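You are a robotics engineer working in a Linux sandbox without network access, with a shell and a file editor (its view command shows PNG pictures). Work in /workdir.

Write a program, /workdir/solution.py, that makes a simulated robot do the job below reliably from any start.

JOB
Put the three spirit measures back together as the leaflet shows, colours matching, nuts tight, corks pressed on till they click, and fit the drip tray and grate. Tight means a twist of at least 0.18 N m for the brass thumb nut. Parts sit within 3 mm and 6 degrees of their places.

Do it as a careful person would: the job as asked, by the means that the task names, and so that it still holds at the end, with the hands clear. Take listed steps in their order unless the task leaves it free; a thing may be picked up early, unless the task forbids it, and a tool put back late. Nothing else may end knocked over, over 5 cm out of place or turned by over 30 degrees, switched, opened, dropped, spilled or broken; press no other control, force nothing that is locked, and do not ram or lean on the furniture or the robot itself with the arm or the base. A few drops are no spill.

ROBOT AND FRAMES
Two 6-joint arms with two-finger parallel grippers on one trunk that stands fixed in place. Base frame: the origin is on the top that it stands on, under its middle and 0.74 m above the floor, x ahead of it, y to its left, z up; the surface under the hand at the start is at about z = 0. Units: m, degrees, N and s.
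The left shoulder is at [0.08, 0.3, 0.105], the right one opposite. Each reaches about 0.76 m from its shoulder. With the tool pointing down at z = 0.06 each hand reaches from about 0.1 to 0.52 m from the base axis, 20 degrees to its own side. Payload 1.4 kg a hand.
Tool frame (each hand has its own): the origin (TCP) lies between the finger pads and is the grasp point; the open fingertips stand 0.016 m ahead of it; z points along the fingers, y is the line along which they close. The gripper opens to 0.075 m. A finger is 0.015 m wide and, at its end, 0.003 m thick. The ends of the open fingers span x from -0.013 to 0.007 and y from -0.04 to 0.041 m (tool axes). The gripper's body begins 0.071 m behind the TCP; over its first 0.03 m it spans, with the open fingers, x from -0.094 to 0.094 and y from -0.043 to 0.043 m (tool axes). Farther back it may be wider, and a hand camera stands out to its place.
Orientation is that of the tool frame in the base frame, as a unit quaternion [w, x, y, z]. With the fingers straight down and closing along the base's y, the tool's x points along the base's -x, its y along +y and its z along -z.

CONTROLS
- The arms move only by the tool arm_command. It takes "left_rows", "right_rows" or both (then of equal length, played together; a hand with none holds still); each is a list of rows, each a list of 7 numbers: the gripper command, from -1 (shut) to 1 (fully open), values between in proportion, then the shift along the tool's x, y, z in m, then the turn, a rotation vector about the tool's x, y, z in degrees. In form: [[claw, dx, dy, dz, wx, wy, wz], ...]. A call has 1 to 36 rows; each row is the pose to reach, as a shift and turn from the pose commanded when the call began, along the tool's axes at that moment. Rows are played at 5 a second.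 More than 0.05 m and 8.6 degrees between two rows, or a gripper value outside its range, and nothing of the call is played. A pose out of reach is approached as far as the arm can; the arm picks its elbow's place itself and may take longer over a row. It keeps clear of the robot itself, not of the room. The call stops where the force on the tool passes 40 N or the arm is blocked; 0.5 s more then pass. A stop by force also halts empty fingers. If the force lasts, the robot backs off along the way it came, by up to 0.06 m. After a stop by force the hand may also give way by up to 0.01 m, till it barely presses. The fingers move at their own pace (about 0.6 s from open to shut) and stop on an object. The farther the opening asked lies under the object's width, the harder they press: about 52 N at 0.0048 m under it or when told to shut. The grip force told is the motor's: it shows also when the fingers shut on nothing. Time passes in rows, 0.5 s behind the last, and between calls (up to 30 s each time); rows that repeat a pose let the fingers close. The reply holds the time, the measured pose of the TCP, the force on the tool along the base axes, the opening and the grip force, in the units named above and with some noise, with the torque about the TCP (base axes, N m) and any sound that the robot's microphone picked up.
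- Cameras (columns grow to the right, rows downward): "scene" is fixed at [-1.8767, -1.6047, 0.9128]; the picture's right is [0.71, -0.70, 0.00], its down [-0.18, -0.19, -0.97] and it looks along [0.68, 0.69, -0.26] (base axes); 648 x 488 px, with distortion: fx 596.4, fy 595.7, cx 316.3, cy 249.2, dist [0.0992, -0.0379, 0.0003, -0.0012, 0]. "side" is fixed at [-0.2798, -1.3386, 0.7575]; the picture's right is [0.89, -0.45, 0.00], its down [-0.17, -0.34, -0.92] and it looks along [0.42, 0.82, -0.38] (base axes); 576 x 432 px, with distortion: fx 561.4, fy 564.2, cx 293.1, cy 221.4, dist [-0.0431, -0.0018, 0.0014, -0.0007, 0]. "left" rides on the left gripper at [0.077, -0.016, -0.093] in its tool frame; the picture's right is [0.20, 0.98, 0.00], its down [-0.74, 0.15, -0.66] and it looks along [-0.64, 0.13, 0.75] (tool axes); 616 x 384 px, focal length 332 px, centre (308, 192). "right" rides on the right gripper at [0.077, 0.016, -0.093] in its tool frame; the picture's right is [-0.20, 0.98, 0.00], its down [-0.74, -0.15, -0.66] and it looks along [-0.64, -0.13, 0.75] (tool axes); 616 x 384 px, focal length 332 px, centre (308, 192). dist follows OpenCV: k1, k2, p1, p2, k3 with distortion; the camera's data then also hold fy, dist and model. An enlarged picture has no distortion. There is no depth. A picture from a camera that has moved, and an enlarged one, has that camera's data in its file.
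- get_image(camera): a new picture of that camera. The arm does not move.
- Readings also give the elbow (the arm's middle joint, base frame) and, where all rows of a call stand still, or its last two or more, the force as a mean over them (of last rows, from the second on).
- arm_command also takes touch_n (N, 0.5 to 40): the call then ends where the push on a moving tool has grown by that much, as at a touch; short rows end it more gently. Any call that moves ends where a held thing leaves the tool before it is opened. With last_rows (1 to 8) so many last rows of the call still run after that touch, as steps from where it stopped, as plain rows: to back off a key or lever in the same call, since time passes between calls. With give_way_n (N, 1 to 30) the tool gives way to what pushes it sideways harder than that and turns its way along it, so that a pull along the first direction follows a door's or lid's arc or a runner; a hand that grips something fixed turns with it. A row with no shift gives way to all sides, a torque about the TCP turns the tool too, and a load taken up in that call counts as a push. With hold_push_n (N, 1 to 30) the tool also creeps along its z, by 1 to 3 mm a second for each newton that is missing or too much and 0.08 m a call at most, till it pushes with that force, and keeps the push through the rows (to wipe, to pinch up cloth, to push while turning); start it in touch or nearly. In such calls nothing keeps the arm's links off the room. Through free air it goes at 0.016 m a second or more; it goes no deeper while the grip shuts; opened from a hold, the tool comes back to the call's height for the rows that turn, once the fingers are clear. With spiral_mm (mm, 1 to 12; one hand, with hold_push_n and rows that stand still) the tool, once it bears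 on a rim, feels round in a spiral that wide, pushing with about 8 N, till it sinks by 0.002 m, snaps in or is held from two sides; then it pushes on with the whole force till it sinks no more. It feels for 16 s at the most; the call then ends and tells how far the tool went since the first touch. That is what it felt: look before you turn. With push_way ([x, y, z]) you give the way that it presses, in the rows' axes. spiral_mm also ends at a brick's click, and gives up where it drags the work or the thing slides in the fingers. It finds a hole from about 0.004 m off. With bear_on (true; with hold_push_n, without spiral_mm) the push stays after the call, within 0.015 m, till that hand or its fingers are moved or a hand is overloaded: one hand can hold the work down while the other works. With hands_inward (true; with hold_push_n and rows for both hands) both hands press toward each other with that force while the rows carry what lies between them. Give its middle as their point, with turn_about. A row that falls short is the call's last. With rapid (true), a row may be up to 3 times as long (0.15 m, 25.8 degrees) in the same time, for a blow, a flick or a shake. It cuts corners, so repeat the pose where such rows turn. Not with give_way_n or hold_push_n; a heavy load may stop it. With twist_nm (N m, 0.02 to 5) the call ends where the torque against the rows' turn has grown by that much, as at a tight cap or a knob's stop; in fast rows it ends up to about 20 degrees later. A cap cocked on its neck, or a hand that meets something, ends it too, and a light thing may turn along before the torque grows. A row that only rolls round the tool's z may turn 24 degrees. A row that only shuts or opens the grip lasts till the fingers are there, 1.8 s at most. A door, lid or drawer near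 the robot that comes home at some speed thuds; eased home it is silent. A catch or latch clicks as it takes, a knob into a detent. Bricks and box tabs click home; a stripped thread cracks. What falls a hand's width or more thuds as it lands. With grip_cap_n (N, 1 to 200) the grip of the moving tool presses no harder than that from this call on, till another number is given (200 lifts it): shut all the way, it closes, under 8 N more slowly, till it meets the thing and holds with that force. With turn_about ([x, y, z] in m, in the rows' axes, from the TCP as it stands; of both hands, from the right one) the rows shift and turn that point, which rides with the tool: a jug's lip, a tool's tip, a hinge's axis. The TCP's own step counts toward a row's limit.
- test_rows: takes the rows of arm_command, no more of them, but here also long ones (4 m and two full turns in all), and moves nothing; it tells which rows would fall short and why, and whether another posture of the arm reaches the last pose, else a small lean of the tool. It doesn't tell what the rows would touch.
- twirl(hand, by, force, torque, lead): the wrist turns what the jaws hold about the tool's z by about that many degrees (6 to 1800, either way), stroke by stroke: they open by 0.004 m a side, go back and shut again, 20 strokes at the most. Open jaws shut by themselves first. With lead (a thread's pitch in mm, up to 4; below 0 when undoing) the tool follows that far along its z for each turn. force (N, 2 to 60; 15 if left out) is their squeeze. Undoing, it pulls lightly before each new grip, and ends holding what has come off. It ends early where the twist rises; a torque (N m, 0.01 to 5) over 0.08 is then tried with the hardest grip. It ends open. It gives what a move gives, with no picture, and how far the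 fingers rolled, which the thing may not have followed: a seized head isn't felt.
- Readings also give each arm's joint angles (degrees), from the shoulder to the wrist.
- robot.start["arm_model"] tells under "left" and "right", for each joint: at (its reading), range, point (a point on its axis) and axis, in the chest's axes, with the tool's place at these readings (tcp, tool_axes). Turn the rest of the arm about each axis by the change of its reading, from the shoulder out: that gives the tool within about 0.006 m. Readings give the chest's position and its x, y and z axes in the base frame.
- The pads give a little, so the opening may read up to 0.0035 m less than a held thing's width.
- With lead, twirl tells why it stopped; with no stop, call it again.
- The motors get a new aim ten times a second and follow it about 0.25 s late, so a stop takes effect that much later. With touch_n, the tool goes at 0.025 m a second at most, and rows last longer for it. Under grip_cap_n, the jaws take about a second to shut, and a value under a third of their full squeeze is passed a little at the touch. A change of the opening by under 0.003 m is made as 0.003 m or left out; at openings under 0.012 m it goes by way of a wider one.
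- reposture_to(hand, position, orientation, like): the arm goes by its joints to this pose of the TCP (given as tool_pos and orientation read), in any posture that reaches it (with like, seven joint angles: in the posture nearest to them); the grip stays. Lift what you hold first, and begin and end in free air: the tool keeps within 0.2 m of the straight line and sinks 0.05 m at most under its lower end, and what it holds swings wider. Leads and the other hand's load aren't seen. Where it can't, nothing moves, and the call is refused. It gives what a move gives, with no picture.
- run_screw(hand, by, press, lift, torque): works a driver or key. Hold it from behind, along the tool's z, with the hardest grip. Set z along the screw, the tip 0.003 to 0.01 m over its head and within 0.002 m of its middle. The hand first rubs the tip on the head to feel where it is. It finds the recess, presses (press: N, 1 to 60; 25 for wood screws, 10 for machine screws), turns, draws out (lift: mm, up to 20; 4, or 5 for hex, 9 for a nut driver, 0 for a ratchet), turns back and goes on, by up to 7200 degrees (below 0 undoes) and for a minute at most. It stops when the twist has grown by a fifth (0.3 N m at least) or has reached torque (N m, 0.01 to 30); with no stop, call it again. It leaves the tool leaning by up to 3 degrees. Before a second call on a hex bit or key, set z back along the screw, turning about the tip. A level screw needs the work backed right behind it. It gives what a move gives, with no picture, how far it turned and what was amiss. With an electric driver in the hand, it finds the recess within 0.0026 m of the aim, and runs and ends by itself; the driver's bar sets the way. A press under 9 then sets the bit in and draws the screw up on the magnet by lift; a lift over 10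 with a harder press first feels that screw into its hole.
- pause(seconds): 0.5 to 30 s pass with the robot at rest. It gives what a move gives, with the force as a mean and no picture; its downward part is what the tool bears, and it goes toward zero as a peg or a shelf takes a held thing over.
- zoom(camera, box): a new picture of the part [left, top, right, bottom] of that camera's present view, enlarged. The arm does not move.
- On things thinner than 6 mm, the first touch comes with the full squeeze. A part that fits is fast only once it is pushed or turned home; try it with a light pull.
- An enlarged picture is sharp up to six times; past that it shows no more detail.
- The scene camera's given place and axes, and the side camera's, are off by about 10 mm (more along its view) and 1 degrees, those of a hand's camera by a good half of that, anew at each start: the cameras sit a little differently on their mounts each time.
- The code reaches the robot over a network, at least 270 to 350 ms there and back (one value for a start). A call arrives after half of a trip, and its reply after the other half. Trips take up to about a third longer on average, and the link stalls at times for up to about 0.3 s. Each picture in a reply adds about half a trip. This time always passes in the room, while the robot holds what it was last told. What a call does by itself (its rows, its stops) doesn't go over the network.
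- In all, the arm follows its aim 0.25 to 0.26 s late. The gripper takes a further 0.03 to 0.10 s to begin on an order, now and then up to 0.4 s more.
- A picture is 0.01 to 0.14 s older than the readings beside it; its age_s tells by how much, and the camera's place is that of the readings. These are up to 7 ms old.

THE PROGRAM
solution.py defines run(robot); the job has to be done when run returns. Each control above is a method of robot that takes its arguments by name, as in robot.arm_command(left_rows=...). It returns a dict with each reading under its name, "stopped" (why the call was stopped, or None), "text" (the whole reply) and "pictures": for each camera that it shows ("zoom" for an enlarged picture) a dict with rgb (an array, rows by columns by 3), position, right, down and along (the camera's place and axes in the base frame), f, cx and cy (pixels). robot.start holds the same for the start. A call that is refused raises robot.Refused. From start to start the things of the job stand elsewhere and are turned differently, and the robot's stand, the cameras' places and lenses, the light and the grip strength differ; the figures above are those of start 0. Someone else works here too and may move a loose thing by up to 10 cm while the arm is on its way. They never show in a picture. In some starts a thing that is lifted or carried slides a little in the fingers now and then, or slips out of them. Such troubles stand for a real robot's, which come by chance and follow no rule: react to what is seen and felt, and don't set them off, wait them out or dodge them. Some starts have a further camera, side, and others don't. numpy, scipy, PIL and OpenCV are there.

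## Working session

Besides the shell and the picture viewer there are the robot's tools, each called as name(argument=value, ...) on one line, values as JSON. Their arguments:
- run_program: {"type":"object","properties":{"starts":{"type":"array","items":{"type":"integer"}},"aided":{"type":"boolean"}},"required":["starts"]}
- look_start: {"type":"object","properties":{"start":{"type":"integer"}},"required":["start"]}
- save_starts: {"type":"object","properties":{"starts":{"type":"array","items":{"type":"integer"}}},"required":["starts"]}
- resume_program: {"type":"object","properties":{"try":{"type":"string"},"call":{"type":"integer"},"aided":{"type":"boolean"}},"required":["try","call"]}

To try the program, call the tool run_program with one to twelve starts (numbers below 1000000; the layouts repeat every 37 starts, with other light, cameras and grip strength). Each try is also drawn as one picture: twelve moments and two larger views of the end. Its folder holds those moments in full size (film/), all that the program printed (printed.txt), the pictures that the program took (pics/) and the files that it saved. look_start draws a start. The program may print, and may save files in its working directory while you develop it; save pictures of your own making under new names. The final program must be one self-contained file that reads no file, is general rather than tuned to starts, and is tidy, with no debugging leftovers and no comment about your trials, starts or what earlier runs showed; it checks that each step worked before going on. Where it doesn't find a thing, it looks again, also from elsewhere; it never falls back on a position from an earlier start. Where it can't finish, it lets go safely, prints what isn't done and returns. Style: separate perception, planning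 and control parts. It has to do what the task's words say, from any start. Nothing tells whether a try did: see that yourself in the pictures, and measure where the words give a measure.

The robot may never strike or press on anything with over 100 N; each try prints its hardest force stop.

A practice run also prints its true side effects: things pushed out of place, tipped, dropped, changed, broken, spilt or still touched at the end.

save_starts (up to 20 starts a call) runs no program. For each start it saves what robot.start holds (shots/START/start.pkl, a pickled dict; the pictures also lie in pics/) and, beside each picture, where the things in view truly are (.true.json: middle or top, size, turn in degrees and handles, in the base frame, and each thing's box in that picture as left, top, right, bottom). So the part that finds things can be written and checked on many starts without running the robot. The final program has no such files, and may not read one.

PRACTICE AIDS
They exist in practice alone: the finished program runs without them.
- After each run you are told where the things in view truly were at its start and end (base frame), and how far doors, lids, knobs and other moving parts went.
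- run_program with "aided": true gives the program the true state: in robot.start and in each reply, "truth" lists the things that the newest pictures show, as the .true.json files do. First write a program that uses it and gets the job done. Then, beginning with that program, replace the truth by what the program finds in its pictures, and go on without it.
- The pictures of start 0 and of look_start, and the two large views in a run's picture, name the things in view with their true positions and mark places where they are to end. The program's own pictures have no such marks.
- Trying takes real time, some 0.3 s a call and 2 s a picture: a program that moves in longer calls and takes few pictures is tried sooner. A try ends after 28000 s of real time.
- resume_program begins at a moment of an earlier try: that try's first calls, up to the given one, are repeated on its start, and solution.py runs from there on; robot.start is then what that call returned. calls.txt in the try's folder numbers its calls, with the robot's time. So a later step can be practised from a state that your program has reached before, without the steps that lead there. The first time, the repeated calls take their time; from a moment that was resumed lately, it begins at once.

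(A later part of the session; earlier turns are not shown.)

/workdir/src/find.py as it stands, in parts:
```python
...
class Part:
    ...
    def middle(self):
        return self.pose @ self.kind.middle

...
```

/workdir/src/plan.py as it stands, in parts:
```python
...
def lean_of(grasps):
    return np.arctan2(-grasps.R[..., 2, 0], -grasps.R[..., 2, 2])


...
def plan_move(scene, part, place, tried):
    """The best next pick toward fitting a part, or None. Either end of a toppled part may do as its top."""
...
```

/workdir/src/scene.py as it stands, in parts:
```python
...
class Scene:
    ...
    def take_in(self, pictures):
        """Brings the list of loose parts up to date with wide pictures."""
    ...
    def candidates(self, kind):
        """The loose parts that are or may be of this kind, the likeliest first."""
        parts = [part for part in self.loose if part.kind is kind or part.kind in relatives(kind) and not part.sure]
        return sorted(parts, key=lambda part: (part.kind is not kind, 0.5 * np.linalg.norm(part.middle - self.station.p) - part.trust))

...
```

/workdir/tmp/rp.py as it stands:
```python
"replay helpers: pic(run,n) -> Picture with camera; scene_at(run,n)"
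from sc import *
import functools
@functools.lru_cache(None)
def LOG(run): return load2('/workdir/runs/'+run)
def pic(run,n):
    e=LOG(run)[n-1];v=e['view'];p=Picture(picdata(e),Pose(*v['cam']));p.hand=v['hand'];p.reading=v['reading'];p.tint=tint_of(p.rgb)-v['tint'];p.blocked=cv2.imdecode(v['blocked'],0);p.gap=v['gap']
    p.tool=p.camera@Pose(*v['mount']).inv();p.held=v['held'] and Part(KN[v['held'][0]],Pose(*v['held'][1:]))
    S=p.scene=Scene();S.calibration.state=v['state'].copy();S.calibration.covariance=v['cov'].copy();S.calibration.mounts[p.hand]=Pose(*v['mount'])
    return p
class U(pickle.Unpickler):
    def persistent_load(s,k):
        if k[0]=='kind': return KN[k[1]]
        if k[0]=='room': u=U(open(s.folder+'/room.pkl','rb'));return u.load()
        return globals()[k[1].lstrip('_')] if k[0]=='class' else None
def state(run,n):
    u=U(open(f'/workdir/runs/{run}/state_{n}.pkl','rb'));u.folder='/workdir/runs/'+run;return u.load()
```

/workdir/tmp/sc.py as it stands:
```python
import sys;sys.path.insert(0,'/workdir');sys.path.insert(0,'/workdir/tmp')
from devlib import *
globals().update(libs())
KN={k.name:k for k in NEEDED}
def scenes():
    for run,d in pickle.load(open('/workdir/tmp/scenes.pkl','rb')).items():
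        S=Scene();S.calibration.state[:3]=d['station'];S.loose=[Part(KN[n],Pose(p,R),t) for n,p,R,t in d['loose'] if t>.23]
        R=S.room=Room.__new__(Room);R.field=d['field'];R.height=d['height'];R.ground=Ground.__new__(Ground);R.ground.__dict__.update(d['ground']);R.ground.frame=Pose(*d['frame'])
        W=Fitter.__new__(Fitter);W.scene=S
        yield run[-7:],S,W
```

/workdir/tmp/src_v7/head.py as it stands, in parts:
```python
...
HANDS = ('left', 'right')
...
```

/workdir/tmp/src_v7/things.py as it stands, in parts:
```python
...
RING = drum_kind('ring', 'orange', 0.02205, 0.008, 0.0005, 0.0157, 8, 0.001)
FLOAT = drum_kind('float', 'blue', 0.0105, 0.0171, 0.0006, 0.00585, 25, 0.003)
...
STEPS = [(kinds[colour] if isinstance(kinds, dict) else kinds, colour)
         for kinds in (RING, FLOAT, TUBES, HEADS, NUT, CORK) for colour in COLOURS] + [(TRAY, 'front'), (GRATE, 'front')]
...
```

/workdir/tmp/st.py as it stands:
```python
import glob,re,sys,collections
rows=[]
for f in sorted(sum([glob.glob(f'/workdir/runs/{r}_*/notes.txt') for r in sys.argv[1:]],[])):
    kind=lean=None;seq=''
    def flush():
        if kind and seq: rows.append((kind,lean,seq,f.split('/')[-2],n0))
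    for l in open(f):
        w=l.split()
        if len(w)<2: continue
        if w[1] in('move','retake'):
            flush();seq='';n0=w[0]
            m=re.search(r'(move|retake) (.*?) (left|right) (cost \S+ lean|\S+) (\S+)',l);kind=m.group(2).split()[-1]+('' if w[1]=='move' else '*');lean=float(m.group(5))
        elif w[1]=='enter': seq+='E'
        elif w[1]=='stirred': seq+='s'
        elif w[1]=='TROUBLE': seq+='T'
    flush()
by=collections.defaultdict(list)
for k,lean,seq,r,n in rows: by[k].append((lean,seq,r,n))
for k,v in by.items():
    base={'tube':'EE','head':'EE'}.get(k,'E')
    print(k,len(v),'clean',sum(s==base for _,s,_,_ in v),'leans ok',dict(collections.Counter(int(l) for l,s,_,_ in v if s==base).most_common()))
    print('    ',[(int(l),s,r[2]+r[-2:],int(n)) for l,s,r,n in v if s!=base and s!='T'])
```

```bash
cd /workdir/tmp; (time python3 a.py) 2>&1 | cut -c1-420 | tail -30; cat ../src/log.py
```

```text
_start0 [ 0.34 -0.15  0.  ] 7s ring:r1.9/-25 ring:r1.8/-20 ring:l4.8/-25R float:l0.7/35 float:r0.7/35 float:r1.0/40 tube:l0.6/40 tube:r0.6/40 tube:r0.7/45 head:r0.4/30 head:l1.4/40 head:r0.7/30 nut:r3.1/-35 nut:r0.6/30 nut:r3.7/25 cork:l1.3/-65 cork:r0.7/75 cork:r0.6/75 tray:r3.0/38 grate:r5.2/0
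start38 [ 0.35 -0.15 -0.01] 12s ring:r1.7/-25 ring:r1.5/-30 ring:r1.8/-25 float:l0.7/35 float:l2.0/45 float:r0.7/35 tube:l0.6/40 tube:r0.6/40 tube:r0.8/45 head:r0.5/30 head:r0.4/30 head:r0.4/35 nut:r0.7/35 nut:r0.6/30 nut:l3.4/25R cork:l5.7/-45 cork:r2.0/-55 tray:l4.6/30R grate:r3.1/0
start39 [ 0.36 -0.14  0.02] 7s ring:r1.7/-25 ring:r1.6/-30 ring:l4.7/-25R float:r0.7/30 float:r0.7/30 float:l3.5/25R tube:l0.6/40 tube:r0.6/40 tube:r0.6/45 head:r0.4/30 head:r0.4/35 head:r0.5/35 nut:r0.5/30 nut:r0.6/30 cork:r0.8/70 cork:r1.1/90 cork:r1.2/40 tray:NONE[0.62 0.07] grate:r4.3/0
start40 [ 0.36 -0.14  0.8 ] 17s ring:l4.5/40 ring:r2.1/-30 ring:l5.6/-30R float:r0.7/30 float:r0.8/30 tube:r0.6/35 tube:r0.6/40 tube:r0.6/45 head:r0.3/30 head:r0.5/30 head:r0.4/35 nut:l0.7/40 nut:r0.6/30 nut:r0.6/35 cork:r1.6/-60 cork:r4.3/105R cork:r4.0/-180R tray:l2.6/45 grate:r5.0/8R
start41 [ 0.35  0.14 -0.  ] 4s ring:l1.7/-30 float:l0.7/30 float:l0.9/30 float:l0.8/35 tube:l0.6/40 tube:l1.4/40 tube:l0.7/45 head:l0.4/30 head:r1.4/45 head:l0.5/35 nut:l0.5/30 nut:l0.6/30 nut:r0.7/35 cork:r0.6/75 cork:r0.6/80 cork:r0.5/75 tray:l4.6/30R grate:r2.8/30
start42 [0.35 0.15 0.01] 10s ring:l1.7/-25 ring:l1.5/-30 ring:l1.8/-25 float:l0.7/30 float:r2.1/45 float:l0.7/35 tube:l0.6/40 tube:l0.6/40 tube:l0.6/45 head:l0.4/30 head:l0.5/30 head:l0.4/35 nut:l4.4/5R nut:l0.6/30 nut:l0.6/35 cork:r3.8/105 cork:l1.1/35 cork:l1.2/40 tray:l1.6/38 grate:r3.0/30
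start44 [0.29 0.1  0.  ] 8s ring:l3.4/-25 ring:l1.9/-20 ring:l2.1/-25 float:l2.1/-35 float:l0.7/30 tube:l0.7/40 tube:l0.7/45 head:l0.6/35 head:l0.4/35 head:r0.5/35 nut:r0.9/40 nut:r0.6/35 nut:r0.6/35 cork:l1.7/-55 cork:r0.9/90 cork:l4.3/-180R tray:l1.4/23 grate:r2.4/15
start46 [ 0.35  0.14 -0.02] 14s ring:l1.7/-25 ring:l2.1/-35 ring:l1.8/-25 float:l0.7/30 float:l0.7/30 float:l0.8/35 tube:l0.6/40 tube:l0.6/40 head:l0.5/35 head:l0.4/30 head:r0.6/40 nut:l0.5/30 nut:l0.6/30 nut:l0.6/35 cork:l3.9/-180R cork:r3.9/-180R cork:l0.6/75 tray:l1.5/38 grate:r2.9/30

real	1m19.570s
user	2m21.470s
sys	0m3.482s


# ---- development only
import pickle, time, traceback
np.set_printoptions(precision=4,suppress=True,linewidth=170)
class Logged:
    def __init__(s,r): s.r=r; s.start=r.start; s.Refused=r.Refused; s.log=[]; s.tag=None; s.truth=r.start.get('truth'); s.base=0; s.room=0; s.t=0; s.f=open('notes.txt','w',buffering=1); s.brief=[]
    def save(s): pickle.dump(dict(start={k:v for k,v in s.start.items() if k!='pictures'},log=s.log,base=s.base),open('log.pkl','wb'))
    def __getattr__(s,name):
        def call(**k):
            try: o=getattr(s.r,name)(**k)
            except s.Refused as e:
                note('REFUSED',name,e); s.log.append(dict(name=name,args=k,tag=s.tag,refused=str(e))); s.save(); raise
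            s.log.append(dict(name=name,args=k,tag=s.tag,out={a:b for a,b in o.items() if a!='pictures'},pics={a:{c:d for c,d in b.items() if c!='rgb'} for a,b in o.get('pictures',{}).items()}))
            s.t=o.get('time_s',s.t)
            if o.get('pictures'): s.truth=o.get('truth')
            ex=[l for l in o['text'].split('\n') if not l.startswith(('left_','right_','chest','time','taken','stops so far')) and 'allow a turn' not in l and l.strip()]
            if ex and not o.get('pictures'): note('  #',' | '.join(ex)[:200])
            if len(s.log)%100==0: s.save()
            return o
        return call
ROBOT=[None]
def note(*a):
    r=ROBOT[0]
    print('%4d'%(len(r.log)+r.base),*[np.round(x,1 if np.abs(x).max()>1.01 else 3) if isinstance(x,np.ndarray) else x for x in a],file=r.f)
    if a[0]=='TROUBLE': r.brief.append('%d %s'%(len(r.log)+r.base,str(a[1])[:70]))
def truth_of(arm):
    t=[t for t in arm.reply.get('truth',[]) if arm.held.kind.name in t['name']]
    return t and '%s y%.0f t%d %s'%(t[0]['centre'],t[0]['yaw'],t[0]['tilt'],t[0]['foot_top_z'])
class _P(pickle.Pickler):
    def persistent_id(s,o):
        if isinstance(o,Kind): return ('kind',o.name)
        if isinstance(o,Logged): return ('robot',0)
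        if o is _Fitter: return ('class','_Fitter')
        if isinstance(o,type) and globals().get(o.__name__) is o and o.__name__!='Rotation': return ('class',o.__name__)
        if isinstance(o,Picture): return ('pic',0)
        if isinstance(o,Room): return ('room',0) if s.skip else None
class _U(pickle.Unpickler):
    def persistent_load(s,k):
        if k[0]=='kind': return [x for x in NEEDED if x.name==k[1]][0]
        if k[0]=='room': return _U(open(s.folder+'/room.pkl','rb')).load()
        return ROBOT[0] if k[0]=='robot' else globals()[k[1]] if k[0]=='class' else None
def keep(worker,name):
    r=ROBOT[0];n=len(r.log)+r.base;note('== state',name,'t=%d'%r.t,'cpu=%d'%time.process_time())
    if name=='survey': note('   loose',*['%s%s%.2f'%(p.kind.name,p.middle[:2].round(2),p.trust) for p in worker.scene.loose])
    if r.room is not worker.scene.room.field:
        r.room=worker.scene.room.field;p=_P(open('room.pkl','wb'));p.skip=False;p.dump(worker.scene.room)
    p=_P(open(f'state_{n}.pkl','wb'));p.skip=True;p.dump(worker)
    if STOP_AFTER and name==STOP_AFTER: raise Trouble('asked to stop')
def restore(folder,n):
    u=_U(open(f'/workdir/runs/{folder}/state_{n}.pkl','rb'));u.folder='/workdir/runs/'+folder;w=u.load();ROBOT[0].base=n
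    if type(w) is not _Fitter: w.__class__=_Fitter
    return w
_framed=Arm.framed
def _f(a,data):
    p=_framed(a,data);r=ROBOT[0];c=a.calibration
    r.log[-1]['view']=dict(hand=a.hand,cam=(p.camera.p,p.camera.R),mount=(c.mounts[a.hand].p,c.mounts[a.hand].R),state=c.state.copy(),cov=c.covariance.astype('f4'),tint=a.table_tint,held=a.held and (a.held.kind.name,a.held.pose.p,a.held.pose.R),blocked=cv2.imencode('.png',p.blocked)[1],reading=a.reading,gap=a.gap)
    return p
Arm.framed=_f
_run,_Fitter=run,Fitter
def run(robot):
    global Fitter
    r=ROBOT[0]=Logged(robot)
    if RESUME: w=restore(*RESUME);Fitter=lambda robot:w
    try: _run(r)
    except Exception: traceback.print_exc(file=r.f);print(traceback.format_exc()[-500:])
    finally: r.save();print('t=%d calls=%d'%(r.t,len(r.log)),'; '.join(r.brief)[-600:])
```

```bash
cd /workdir/tmp; ls ../runs/033_start50/state_* ../runs/033_start48/state_*; cat > t1.py <<'E'
from rp import *
for run,n,pics,kind,place in (('033_start50',243,(246,248),FLOAT,None),('033_start48',139,(),RING,None)):
    W=state(run,n);S=W.scene
    for k in pics:
        p=pic(run,k);S.take_in([p])
        print(k,[(q.kind.name,q.middle.round(3),round(q.trust,2)) for q in S.loose if q.kind is kind])
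    place=STEPS[len(W.done)][1]
    for q in S.candidates(kind):
        m=plan_move(S,q,place,{h:[] for h in HANDS});print(run,q.middle.round(3),m and (m.hand,round(m.cost,1),np.degrees(lean_of(m.grasp)).round(),m.relay and m.relay.p))
E
python3 t1.py
```

```text
../runs/033_start48/state_103.pkl
../runs/033_start48/state_139.pkl
../runs/033_start48/state_66.pkl
../runs/033_start50/state_136.pkl
../runs/033_start50/state_174.pkl
../runs/033_start50/state_209.pkl
../runs/033_start50/state_243.pkl
../runs/033_start50/state_65.pkl
../runs/033_start50/state_97.pkl
246 [('float', array([0.396, 0.146, 0.009]), 0.91)]
248 [('float', array([0.394, 0.143, 0.009]), 0.91)]
033_start50 [0.394 0.143 0.009] ('left', np.float64(7.3), np.float64(5.0), array([0.18, 0.  , 0.  ]))
033_start48 [0.086 0.172 0.004] ('left', np.float64(5.5), np.float64(-20.0), array([0.4 , 0.02, 0.  ]))
```

```bash
cd /workdir; python3 tmp/st.py 033 | cut -c1-250; grep -n -B3 -A1 "stirred" runs/033_start49/notes.txt | cut -c1-160 | head -70
```

```text
ring 33 clean 27 leans ok {-25: 16, -30: 8, -20: 2, -10: 1}
     [(-25, 'EE', '347', 141), (-30, 'TTTTTTTTTT', '348', 143), (-25, 'EEE', '352', 177)]
float 31 clean 23 leans ok {35: 11, 40: 5, 30: 4, 45: 2, 25: 1}
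     [(30, 'ET', '350', 213), (30, 'Es', '354', 255), (45, 'Es', '355', 227)]
tube 34 clean 24 leans ok {40: 13, 45: 9, -60: 1, 50: 1}
     []
head 25 clean 23 leans ok {35: 12, 30: 9, 25: 1, 40: 1}
     [(-35, 'EsE', '355', 504)]
nut 33 clean 19 leans ok {35: 13, 30: 4, 45: 1, 40: 1}
     [(-40, 'EsEsEsEsEsT', '349', 788), (35, 'Es', '352', 832), (30, 'Es', '354', 735), (30, 'Es', '355', 823)]
cork 24 clean 13 leans ok {80: 4, 75: 4, -80: 1, -55: 1, 60: 1, -70: 1, 90: 1}
     [(75, 'EsE', '351', 1128), (75, 'Es', '351', 1306), (75, 'Es', '352', 1159), (75, 'Es', '352', 1267), (90, 'EsE', '353', 972), (95, 'Es', '354', 1042), (75, 'EsEsEsEsEs', '355', 1158), (90, 'Es', '355', 1258), (-60, 'EsEsEsEsEs', '355', 1315)]
grate* 1 clean 0 leans ok {}
     []
float* 5 clean 0 leans ok {}
     [(40, 'TT', '350', 310), (45, 'TT', '350', 390), (65, 'TT', '350', 471), (80, 'TT', '350', 573)]
grate 1 clean 0 leans ok {}
     []
404- 808   station right doubt [0.578 0.754 0.936] shift [-0.9  0.  -1.4 -0.   0.2  0.3] 0.71 3199
405- 814 enter 35.3 [-0.386  0.126 -0.785] [-0.384 -0.24   0.061]
406- 815   down 22.6 at 31.8 [ 9.9 -4.8] [0.  2.6 2.9]
407: 816   stirred 31.8 [10.8 -6. ] [-0.5 -2.3 -1.6]
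408- 818   held nut [ 0.6 -0.3  2.3] [0.15  0.471 0.586] 0.82 139 gap 0.0244
409- 819   station right doubt [1.1 1.5 1.8] shift [-0.464 -0.758 -0.813  0.048  0.146  0.095] 0.7 3047
410- 825 enter 35.3 [-0.7  0.3 -1.3] [-0.249  0.11   0.06 ]
411- 826   down 22.0 at 30.0 [ 5.1 -3.1] [-2.   3.1  4.2]
412: 827   stirred 30.2 [ 5.1 -2.9] [-3.2 -1.1  0.1]
413- 828 watch 4.6
--
418- 834   aside [-0.7 -0.4  3.1] [-1.7  3.3  0. ] 0.67 True
419- 840 enter 35.3 [ 0.5 -0.2  1.4] [-0.1    0.043  0.357]
420- 841   down 24.7 at 34.4 [ 7.3 -2.2] [1.8 2.9 4.4]
421: 842   stirred 34.2 [10.1 -4.5] [-0.3 -3.1 -0.7]
422- 844   held nut [-1.1 -0.2  1.8] [-0.1 -1.5 -0.7] 0.8 144 gap 0.0244
--
425- 846   aside [-2.4  1.9  3.3] [ 0.256 -0.704 -0.04 ] 0.43 False
426- 850 enter 35.3 [-0.13   0.044  0.36 ] [-0.003  0.036 -0.099]
427- 851   down 23.7 at 31.3 [ 4.4 -2.7] [-1.6  2.8  4. ]
428: 852   stirred 31.1 [ 4.4 -2.7] [-4.5 -2.3  1. ]
429- 854   held nut [-0.378 -0.047  0.451] [ 0.   1.4 -0. ] 0.8 143 gap 0.0244
--
432- 856   aside [-2.2  1.5  3. ] [ 1.  -0.3  0. ] 0.38 False
433- 860 enter 35.3 [-0.242  0.49  -0.573] [-0.015  0.084  0.001]
434- 861   down 22.7 at 31.3 [ 6.9 -3.4] [-0.6  2.3  3.6]
435: 862   stirred 31.1 [ 9.4 -4.4] [-0.6 -0.6  0.9]
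436- 862 TROUBLE the nut does not go down into its place
```

```bash
cd /workdir; grep -ln "spiral" src/*.py tmp/*.py tmp/src_v*/*.py 2>/dev/null; grep -l "spiral" runs/*/calls.txt | head
```

```text
tmp/src_v2/work.py
tmp/src_v3/work.py
tmp/src_v4/work.py
tmp/src_v5/work.py
tmp/src_v6/work.py
tmp/src_v7/work.py
```

```bash
cd /workdir; cat src/things.py; grep -h -B2 -A1 "stirred" runs/033_start55/notes.txt | grep -v "held\|station\|--" | cut -c1-130 | head -70
```

```text
# ---------------------------------------------------------------- the things of the job
# Station frame: the origin is on the table under the green rod, x points to the back, y to the red rod.

COLOURS = ('red', 'green', 'yellow')
ROD_Y = {'red': 0.085, 'green': 0.0, 'yellow': -0.085}
ROD_TOP = {'red': 0.1893, 'green': 0.2033, 'yellow': 0.2233}
PIN_LENGTH, THREAD_LENGTH = 0.0245, 0.01
PLATE_LOW, PLATE_HIGH = (-0.1054, -0.1343, 0.0), (0.0392, 0.1343, 0.0053)
BEAM_LOW, BEAM_HIGH = (-0.0276, -0.1243, 0.0534), (0.0276, 0.1243, 0.078)
SEAT_RADIUS, SEAT_TOP = 0.01524, 0.0944
RIB_TOP, TRAY_X = 0.0093, -0.0699
CORNERS = ((1, 1), (1, -1), (-1, -1), (-1, 1))


def rod_shape(colour):
    top = ROD_TOP[colour]
    thread = top - PIN_LENGTH - THREAD_LENGTH
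    shape = Shape()
    shape.cylinder(SEAT_RADIUS, BEAM_HIGH[2], 0.0911, rims=(0.5, 1))
    shape.circle(0.0134, SEAT_TOP)
    shape.posts.append((0, 0, 0.0134, 0.0911, SEAT_TOP))
    shape.cylinder(0.00397, SEAT_TOP, thread, rims=(0, 0), step=0.0025)
    shape.cylinder(0.00394, thread, top - PIN_LENGTH, rims=(0, 0), weight=0.5)
    shape.cylinder(0.0028, top - 0.023, top - 0.0013, rims=(0, 0.5), step=0.0015)
    shape.circle(0.002, top)
    return shape


def base_shape():
    """The station with nothing on it."""
    shape = Shape()
    shape.box(PLATE_LOW, PLATE_HIGH, weight=0)
    shape.box(BEAM_LOW, BEAM_HIGH, rounding=0.0016, step=0.004)
    (front, _, _), (back, left, top), rounding = PLATE_LOW, PLATE_HIGH, 0.0071
    middles = [(x, side * (left - rounding), top) for x, side in
               ((back - rounding, 1), (front + rounding, 1), (front + rounding, -1), (back - rounding, -1))]
    shape.outline([middle + about(2, np.radians(90 * corner + turn))[:, 0] * rounding
                   for corner, middle in enumerate(middles) for turn in (0, 30, 60, 90)], step=0.005)
    for side in (1, -1):
        for x in (-0.0919, 0.0274):
            shape.outline((x, side * 0.1259, 0.006) + about(2, np.arange(6) * np.pi / 3)[..., 0] * 0.0041)
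        shape.box((-0.021, side * 0.1096 - 0.0071, top), (0.021, side * 0.1096 + 0.0071, BEAM_LOW[2]), weight=0)
        for i, j in CORNERS:
            foot = np.array([i * 0.021, side * 0.1096 + j * 0.0071, 0.008])
            shape.line(foot, foot + 0.042 * UP, step=0.004, weight=0.5)
        for x, y, half in ((TRAY_X, 0.1131, (0.0146, 0.0017)), (-0.1004, 0.0751, (0.0017, 0.0147)),
                           (-0.0393, 0.0751, (0.0017, 0.0147))):
            middle = np.array([x, side * y])
            shape.box((*middle - half, top), (*middle + half, RIB_TOP), step=0.0042)
    for colour, y in ROD_Y.items():
        shape.include(rod_shape(colour), np.array([0, y, 0]))
        shape.outline([(-0.0282, y + 0.019 + i * 0.0082, 0.0654 + j * 0.00745) for i, j in CORNERS])
        shape.line((-0.028, y, 0.0613), (-0.046, y, 0.0613), 0.0039)
        shape.box((-0.052, y - 0.003, 0.0466), (-0.027, y + 0.003, 0.0646), weight=0)
    return shape


# Fingers, in the tool frame, with y counted outward from the pad.
FINGER_EDGES = np.array([
    [[3.3, 0, 16], [-7.4, 0, 16.1]], [[-7.4, 0, 16.1], [-23.7, 0, -2.1]], [[3.3, 0, 16], [3.6, 2.2, 16.5]],
    [[3.6, 3.1, 15.6], [3.8, 7.7, -11.3]], [[3.8, 7.7, -11.3], [2.3, 13.1, -22.6]]]) / 1000
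FINGER_HULLS = [np.array(corners) / 1000 for corners in (
    [[3.5, 0, 16.5], [-7.5, 0, 16.5], [3.6, 3.2, 16.5], [-7.5, 3.2, 16.5],
     [3.8, 0, -11], [3.8, 7.8, -11], [-32, 0, -11], [-32, 7.8, -11]],
    [[3.8, 0, -11], [3.8, 7.8, -11], [-32, 0, -11], [-32, 7.8, -11],
     [3.8, 2, -70], [3.8, 25, -70], [0, 27, -48], [-85, 2, -70], [-85, 25, -70]])]
PALM_HULL = corners_of((-0.094, -0.045, -0.1), (0.007, 0.045, -0.068))
FINGER_TIP = np.array([[0.0033, 0, 0.016], [-0.0074, 0, 0.016]])
PADS = np.array([-0.003, 0.0, 0.009])       # where the fingers hold a part
FULL_OPENING = 0.075


def fingers_shape(gap):
    shape = Shape()
    for side in (1, -1):
        for a, b in (FINGER_EDGES + (0, gap / 2, 0)) * (1, side, 1):
            shape.line(a, b, step=0.0015)
    return shape


def nominal_mount(hand):
    """The hand camera's pose in the tool frame, as built."""
    side = side_of(hand)
    right, along = unit([-0.2022 * side, 0.9793, 0]), unit([-0.6428, -0.1327 * side, 0.7545])
    return Pose((0.0775, 0.016 * side, -0.0935), np.c_[right, np.cross(along, right), along])


class Kind:
    """A sort of part. Its frame stands in the middle of its foot, z up as it sits when fitted.

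    grasps are tool poses in that frame, symmetries the poses in which the part looks the same, and rests the
    ways it can lie on the table. It is held by a place 'width' wide, with 'squeeze' newtons."""

    def __init__(self, name, colour, shape, half_size, height, width, squeeze, grasps, symmetries, rests):
        self.name, self.colour, self.shape, self.half_size, self.height = name, colour, shape, np.array(half_size), height
        self.width, self.squeeze, self.rests = width, squeeze, rests
        self.grasps, self.symmetries = Pose.stack(grasps), Pose.stack(symmetries)
        self.round = half_size[0] == half_size[1]
        self.reversible = self.round and len(rests) == 2
        self.turned_over = Pose((0, 0, height), about(1, np.pi))
        self.middle = np.array([0, 0, height / 2])
        around = np.radians(np.arange(0, 360, 30 if self.round else 90) + 45)
        rim = np.c_[np.cos(around), np.sin(around)] * half_size * (1.04 if self.round else 2 ** 0.5)
        self.hull = np.array([(x, y, z) for x, y in rim for z in (0, height)])
        cells = [max(1, round(size / 0.016)) for size in (2 * half_size[0], 2 * half_size[1], height)]
        grid = itertools.product(*[(np.arange(n) + 0.5) / n - 0.5 for n in cells])
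        self.cells = np.array([c for c in grid if not self.round or np.hypot(*c[:2]) < 0.4]) * (*2 * self.half_size, height)
        self.cells += self.middle
        self.cell_radius = min(0.011, 0.7 * height)

    def width_in(self, grasp):
        """How wide the part is between the fingers, for a tool pose in its frame or an array of them."""
        return np.where(np.abs(grasp.R[..., 2, 1]) > 0.7, self.height, self.width)


def grasp_at(point, heading, lean, floor, depth=0.009):
    """The tool with the given point between its pads, raised where its tips would reach below 'floor'."""
    tool = Pose(point, tool_axes(heading, lean)) @ Pose((0.003, 0, -depth))
    return tool.raised(max(0.0, floor - (tool @ FINGER_TIP)[:, 2].min()))


def round_kind(name, colour, profile, rings, squeeze, hold, floor, depth=0.009, reversible=True, more_grasps=()):
    radius, height = np.max(profile, axis=0)
    grasps = [grasp_at((0, 0, hold), 0, lean, floor, depth) for lean in LEANS] + list(more_grasps)
    turned_over = Pose((0, 0, height), about(1, np.pi))
    spins = [Pose(R=about(2, spin)) for spin in np.radians(np.arange(0, 360, 10))]
    rests = [Pose(), Pose((-height / 2, 0, radius), about(1, np.pi / 2))] + [turned_over] * (not reversible)
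    return Kind(name, colour, Shape().turned(profile, rings), (radius, radius), height, 2 * radius, squeeze, grasps,
                spins, rests)


def drum_kind(name, colour, radius, height, chamfer, hole, squeeze, floor):
    low, high = chamfer, height - chamfer
    rings = [(radius, low, 1), (radius, high, 1), (radius - chamfer, height, 0.4), (radius - chamfer, 0, 0.4),
             (hole, height, 1), (hole, 0, 1)]
    profile = [(radius - chamfer, 0), (radius, low), (radius, high), (radius - chamfer, height)]
    return round_kind(name, colour, profile, rings, squeeze, height / 2, floor)


def tube_kind(colour, height):
    radius = 0.01955
    rings = [(radius, z, weight) for edge, weight in ((0, 0.3), (BAND[0], 1), (BAND[1], 1)) for z in (edge, height - edge)]
    return round_kind(colour + ' tube', colour, [(radius, 0), (radius, height)], rings, 20, height - 0.028, 0.01, depth=0.005)


def head_kind(colour):
    profile = [(0.015, 0), (0.015, 0.002), (0.0152, 0.004), (0.0152, 0.0075), (0.02145, 0.0075), (0.02145, 0.0194), (0.0209, 0.02)]
    rings = [(0.02145, 0.0075, 1), (0.02145, 0.0194, 1), (0.0209, 0.02, 0.4), (0.00555, 0.02, 1), (0.0145, 0, 0.3)]
    return round_kind(colour + ' head', colour, profile, rings, 30, 0.0135, 0.005, reversible=False)


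def cork_kind():
    profile = [(0.0112, 0), (0.01155, 0.0174), (0.0089, 0.0298)]
    rings = [(0.0112, 0, 1), (0.01155, 0.0174, 0.5), (0.0089, 0.0298, 1), (0.0042, 0, 1), (0.0028, 0.0298, 1)]
    by_ends = [Pose((0, 0, 0.0149), about(0, turn)) @ Pose((0.003, 0, -0.009)) for turn in (np.pi / 2, -np.pi / 2)]
    return round_kind('cork', 'tan', profile, rings, 200, 0.011, 0.002, reversible=False, more_grasps=by_ends)


def long_kind(name, shape, half_size, height, holds, floor):
    """Each hold is a point near one end and the heading of the thin wall that is pinched there; the other end has its like."""
    grasps = [grasp_at(np.multiply(point, (1, end, 1)), heading + turn, lean, floor) for point, heading in holds
              for end in (1, -1) for turn in (0, np.pi) for lean in np.radians(np.arange(-60, 61, 7.5))]
    rests = [Pose(), Pose((-height / 2, 0, half_size[0]), about(1, np.pi / 2))]
    return Kind(name, None, shape, half_size, height, 0.003, 200, grasps, [Pose(), Pose(R=about(2, np.pi))], rests)


def tray_kind():
    (x, y), top, bead, wall, floor = (0.02715, 0.11), 0.0172, 0.001, 0.0029, 0.0037
    shape = Shape()
    shape.box((-x, -y, 0), (x, y, floor), bead, weight=0)
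    for side in (1, -1):
        shape.box((side * (x - bead) - bead, -y, 0), (side * (x - bead) + bead, y, top), bead, weight=0)
        shape.box((-x, side * (y - bead) - bead, 0), (x, side * (y - bead) + bead, top), bead, weight=0)
        for inset, z, radius, weight in ((bead, top - bead, bead, 1), (bead, bead, bead, 1), (wall, floor, 0, 0.5)):
            shape.line((side * (x - inset), -0.104, z), (side * (x - inset), 0.104, z), radius, 0.004, weight)
            shape.line((-0.021, side * (y - inset), z), (0.021, side * (y - inset), z), radius, 0.002, 1.5 * weight)
    holds = [((-0.026, 0.075, 0.013), np.pi / 2), ((-0.026, 0.093, 0.013), np.pi / 2), ((0, 0.1087, 0.013), 0)]
    return long_kind('tray', shape, (x, y), top, holds, 0.0065)


def grate_kind():
    shape, half, end, top = Shape(), 0.0027, 0.1055, 0.0128
    for x in np.arange(-2, 3) * 0.01028:
        shape.box((x - half, -end, GRATE_LEGS), (x + half, end, top), weight=0)
        for side in (1, -1):
            shape.line((x + side * half, -0.103, top), (x + side * half, 0.103, top), step=0.006)
            shape.line((x - 0.0018, side * end, top), (x + 0.0018, side * end, top), weight=2)
    for y in (0.0426, -0.0426):
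        shape.box((-0.0014, y - 0.0109, top), (0.0014, y + 0.0109, 0.026), step=0.0021, weight=1.5)
    for y in (-0.1006, 0, 0.1006):
        shape.box((-0.0225, y - 0.0019, 0), (0.0225, y + 0.0019, GRATE_LEGS), step=0.004, weight=0.4)
        for side in (1, -1):
            shape.line((-0.021, y + side * 0.0019, GRATE_LEGS), (0.021, y + side * 0.0019, GRATE_LEGS), step=0.003)
    return long_kind('grate', shape, (0.0233, end), 0.026, [((0, 0.0426, 0.021), np.pi / 2)], 0.0158)


SPIGOT, TRAY_FLOOR, GRATE_LEGS = 0.007, 0.0034, 0.01
NUT_REST, CORK_GAP = 0.008, 0.0053      # a loose nut over its head; a pressed cork over its nut
PITCH = 0.00125
BAND = (0.0112, 0.0158)         # of a tube, from either end
LEANS = np.radians(np.arange(-175, 181, 5))
RING = drum_kind('ring', 'orange', 0.02205, 0.008, 0.0005, 0.0157, 8, 0.001)
FLOAT = drum_kind('float', 'blue', 0.0105, 0.0171, 0.0006, 0.00585, 25, 0.003)
NUT = drum_kind('nut', 'yellow', 0.0133, 0.012, 0.0004, 0.0053, 25, 0.0025)
TUBES = {colour: tube_kind(colour, height) for colour, height in zip(COLOURS, (0.055, 0.069, 0.089))}
HEADS = {colour: head_kind(colour) for colour in COLOURS}
CORK, TRAY, GRATE = cork_kind(), tray_kind(), grate_kind()
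NEEDED = {**dict.fromkeys((RING, FLOAT, NUT, CORK), 3), **dict.fromkeys((*TUBES.values(), *HEADS.values(), TRAY, GRATE), 1)}

# The leaflet's steps. A place is the colour of a rod, or the front of the station.
STEPS = [(kinds[colour] if isinstance(kinds, dict) else kinds, colour)
         for kinds in (RING, FLOAT, TUBES, HEADS, NUT, CORK) for colour in COLOURS] + [(TRAY, 'front'), (GRATE, 'front')]


def goal_of(kind, place):
    """Where a part belongs, in the station's frame."""
    if not kind.round:
        return Pose((TRAY_X, 0, PLATE_HIGH[2] + TRAY_FLOOR * (kind is GRATE)))
    stack = [RING, TUBES[place], HEADS[place], NUT, CORK]
    feet = np.cumsum([BEAM_HIGH[2], RING.height, stack[1].height - SPIGOT, stack[2].height, NUT.height + CORK_GAP])
    return Pose((0, ROD_Y[place], SEAT_TOP if kind is FLOAT else feet[stack.index(kind)]))
 249   down 97.5 at 93.2 [-0.192 -0.815] [ 2.5 -3.4  2.5]
 250   down 78.2 at 86.8 [0.431 0.04 ] [ 1.4 -2.4  4.6]
 251   stirred 74.5 [0.709 0.22 ] [ 2.4 -3.6  3.2]
 252   down 59.5 at 55.9 [-0.314 -0.741] [ 2.9 -5.3  2.8]
 533   down 44.5 at 38.0 [ 1.8 -1.1] [0.9 4.1 3.1]
 534   down 23.0 at 31.8 [ 1.6 -0.9] [-2.5  3.8  6.3]
 535   stirred 21.5 [1.5 0.1] [-3.5 -0.6  0. ]
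 536   down 14.0 at 8.7 [1.2 0. ] [-1.   0.   1.6]
 848   down 22.7 at 19.1 [ 1.8 -2.1] [1.4 1.8 1.7]
 849   down 8.0 at 12.0 [ 2.2 -1.8] [0.1 1.3 4.2]
 850   stirred 8.1 [ 1.6 -0.5] [-0.8  1.   1.2]
1184 enter 18.0 [ 0.209 -0.189  0.191] [ 0.138 -0.226 -0.104]
1185   down 6.2 at 17.8 [6.6 2.6] [-3.4 -0.1  4.6]
1186   stirred 18.2 [7.5 3.1] [-1.6 -2.   2. ]
1192 enter 18.0 [-0.36   0.501 -0.166] [-0.104 -0.083  0.055]
1193   down 5.8 at 17.3 [3.4 0.9] [-8.5 -1.5  7.3]
1194   stirred 17.9 [5.6 0.8] [-2.2 -1.7  2.8]
1195 watch 2.0
1206 enter 18.0 [-0.609 -0.783 -0.753] [-0.402  0.01   0.107]
1207   down 5.2 at 17.2 [3.3 1.2] [-8.2 -2.2  7.3]
1208   stirred 17.7 [3.4 0.8] [-8.  -4.6  5. ]
1215 enter 18.0 [ 0.534 -0.3   -0.287] [ 0.068 -0.091 -0.202]
1216   down 5.7 at 18.2 [6.6 2.3] [-0.3 -1.1  4.7]
1217   stirred 18.3 [7.6 2.1] [-1.2 -2.3  2.2]
1224 enter 18.0 [0.036 0.278 0.022] [-0.015  0.022 -0.035]
1225   down 6.0 at 18.1 [3.7 0.2] [-6.3 -2.4  4.7]
1226   stirred 2.4 [ 2.9 -0.2] [-3.  -1.5  1.9]
1227   down 1.0 at 2.4 [ 3.2 -0.4] [-2.9 -2.2  3.6]
1284 enter 18.0 [ 0.431 -0.306 -0.232] [-0.524 -0.016 -0.134]
1285   down 5.8 at 19.0 [3.2 1.2] [-5.3 -1.6  6.7]
1286   stirred 4.1 [2.3 1.4] [-8.  -2.4  1.2]
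1287   down 1.0 at 2.8 [2.7 1.7] [-2.8 -0.5  3.4]
1344 enter 18.0 [ 1.2 -0.7  0.8] [-0.35  -0.453  0.023]
1345   down 6.8 at 18.9 [4.9 1.1] [ 1.1 -1.5  5.4]
1346   stirred 18.8 [4.5 1.8] [-0.1 -2.3  3.3]
1355 enter 18.0 [-0.392 -0.402 -0.463] [-0.219  0.132 -0.017]
1356   down 5.5 at 18.7 [5.4 0.8] [0.1 1.4 4.8]
1357   stirred 18.6 [4.6 1.7] [ 0.2 -1.4  4.3]
1358 watch 2.0
1368 enter 18.0 [-0.083 -0.405 -0.719] [0.009 0.15  0.078]
1369   down 5.3 at 17.3 [4.8 0.9] [ 0.9 -4.1  4.9]
1370   stirred 17.5 [4.5 1.4] [ 0.8 -0.1  3.9]
1380 enter 18.0 [ 1. -0.  0.] [-0.233 -0.015 -0.069]
1381   down 6.0 at 18.7 [5.  0.7] [ 1.  -1.8  6. ]
1382   stirred 18.3 [4.2 2.2] [ 0.7 -1.5  4.3]
1388 enter 18.0 [-0.195 -0.138 -0.498] [-0.22 -0.15 -0.37]
1389   down 5.5 at 16.7 [ 0.688 -0.109] [-4.6 -5.4  6.5]
1390   stirred 1.8 [0.69  0.696] [-1.  -3.6  2.3]
1391   down 1.0 at 1.7 [0.75  0.407] [-1.2 -4.   4. ]
```

```bash
cd /workdir; sed -n '436,470p' runs/033_start49/notes.txt | cut -c1-170; grep -n "TROUBLE" runs/033_start49/notes.txt | cut -c1-120
```

```text
 862 TROUBLE the nut does not go down into its place
295: 571 TROUBLE the nut is no longer there
359: 713 TROUBLE the nut is no longer there
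363: 721 TROUBLE the nut is no longer there
367: 729 TROUBLE the nut is no longer there
371: 737 TROUBLE the nut is no longer there
375: 745 TROUBLE the nut is no longer there
379: 753 TROUBLE the nut is no longer there
383: 761 TROUBLE the nut is no longer there
387: 769 TROUBLE the nut is no longer there
393: 781 TROUBLE the right arm was held up: out of reach
436: 862 TROUBLE the nut does not go down into its place
```

```bash
cd /workdir; grep -H "left the tool" runs/0[23]*/notes.txt | grep TROUBLE | cut -c1-150; for r in runs/033*; do echo $r $(grep -c "gripped" $r/notes.txt) $(grep TROUBLE $r/notes.txt | cut -c1-70 | sed 's/TROUBLE//' | head -8 | tr '\n' ';'); done; ls runs | sed 's/_.*//' | uniq -c | tail -12 | tr '\n' ' '
```

```text
runs/031_start45/notes.txt:  80 TROUBLE the left arm was held up: stopped in row 5 (left hand): the held thing left the tool; the commanded pose is no
runs/031_start47/notes.txt: 143 TROUBLE the right arm was held up: stopped in row 9 (right hand): the held thing left the tool; the commanded pose is 
runs/033_start45 24 112 the right arm was held up: out of reach; 159 the ring is no longer there; 350 the red tube is no longer there; 358 the red tube is no longer there;1380 the fingers did not close on the grate;
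runs/033_start47 23 291 the float is no longer there; 433 the yellow tube is no longer there; 441 the yellow tube is no longer there; 449 the yellow tube is no longer there; 457 the yellow tube is no longer there;
runs/033_start48 3 153 the right arm was held up: out of reach; 154 the right arm was held up: out of reach; 155 the right arm was held up: out of reach; 156 the right arm was held up: out of reach; 157 the right arm was held up: out of reach; 158 the right arm was held up: out of reach; 159 the right arm was held up: out of reach; 160 the right arm was held up: out of reach;
runs/033_start49 15 571 the nut is no longer there; 713 the nut is no longer there; 721 the nut is no longer there; 729 the nut is no longer there; 737 the nut is no longer there; 745 the nut is no longer there; 753 the nut is no longer there; 761 the nut is no longer there;
runs/033_start50 10 297 no float is to be found; 321 the fingers did not close on the float; 377 no float is to be found; 402 the fingers did not close on the float; 458 no float is to be found; 483 the fingers did not close on the float; 539 no float is to be found; 560 the fingers did not close on the float;
runs/033_start51 25
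runs/033_start52 25 81 the fingers did not close on the ring; 554 the fingers did not close on the green head;
runs/033_start53 24
runs/033_start54 25 211 the float is no longer there;1097 the left arm was held up: out of reach;1104 the left arm was held up: out of reach;
runs/033_start55 24 222 the float is no longer there; 265 the float is no longer there; 273 the float is no longer there; 387 the green tube is no longer there; 395 the green tube is no longer there; 403 the green tube is no longer there; 455 the left arm was held up: out of reach;1488 the fingers do not get down round the grate;
      1 022       8 023       1 024       1 025       1 026       6 027       8 028       1 029       1 030       8 031       1 032      10 033 
```

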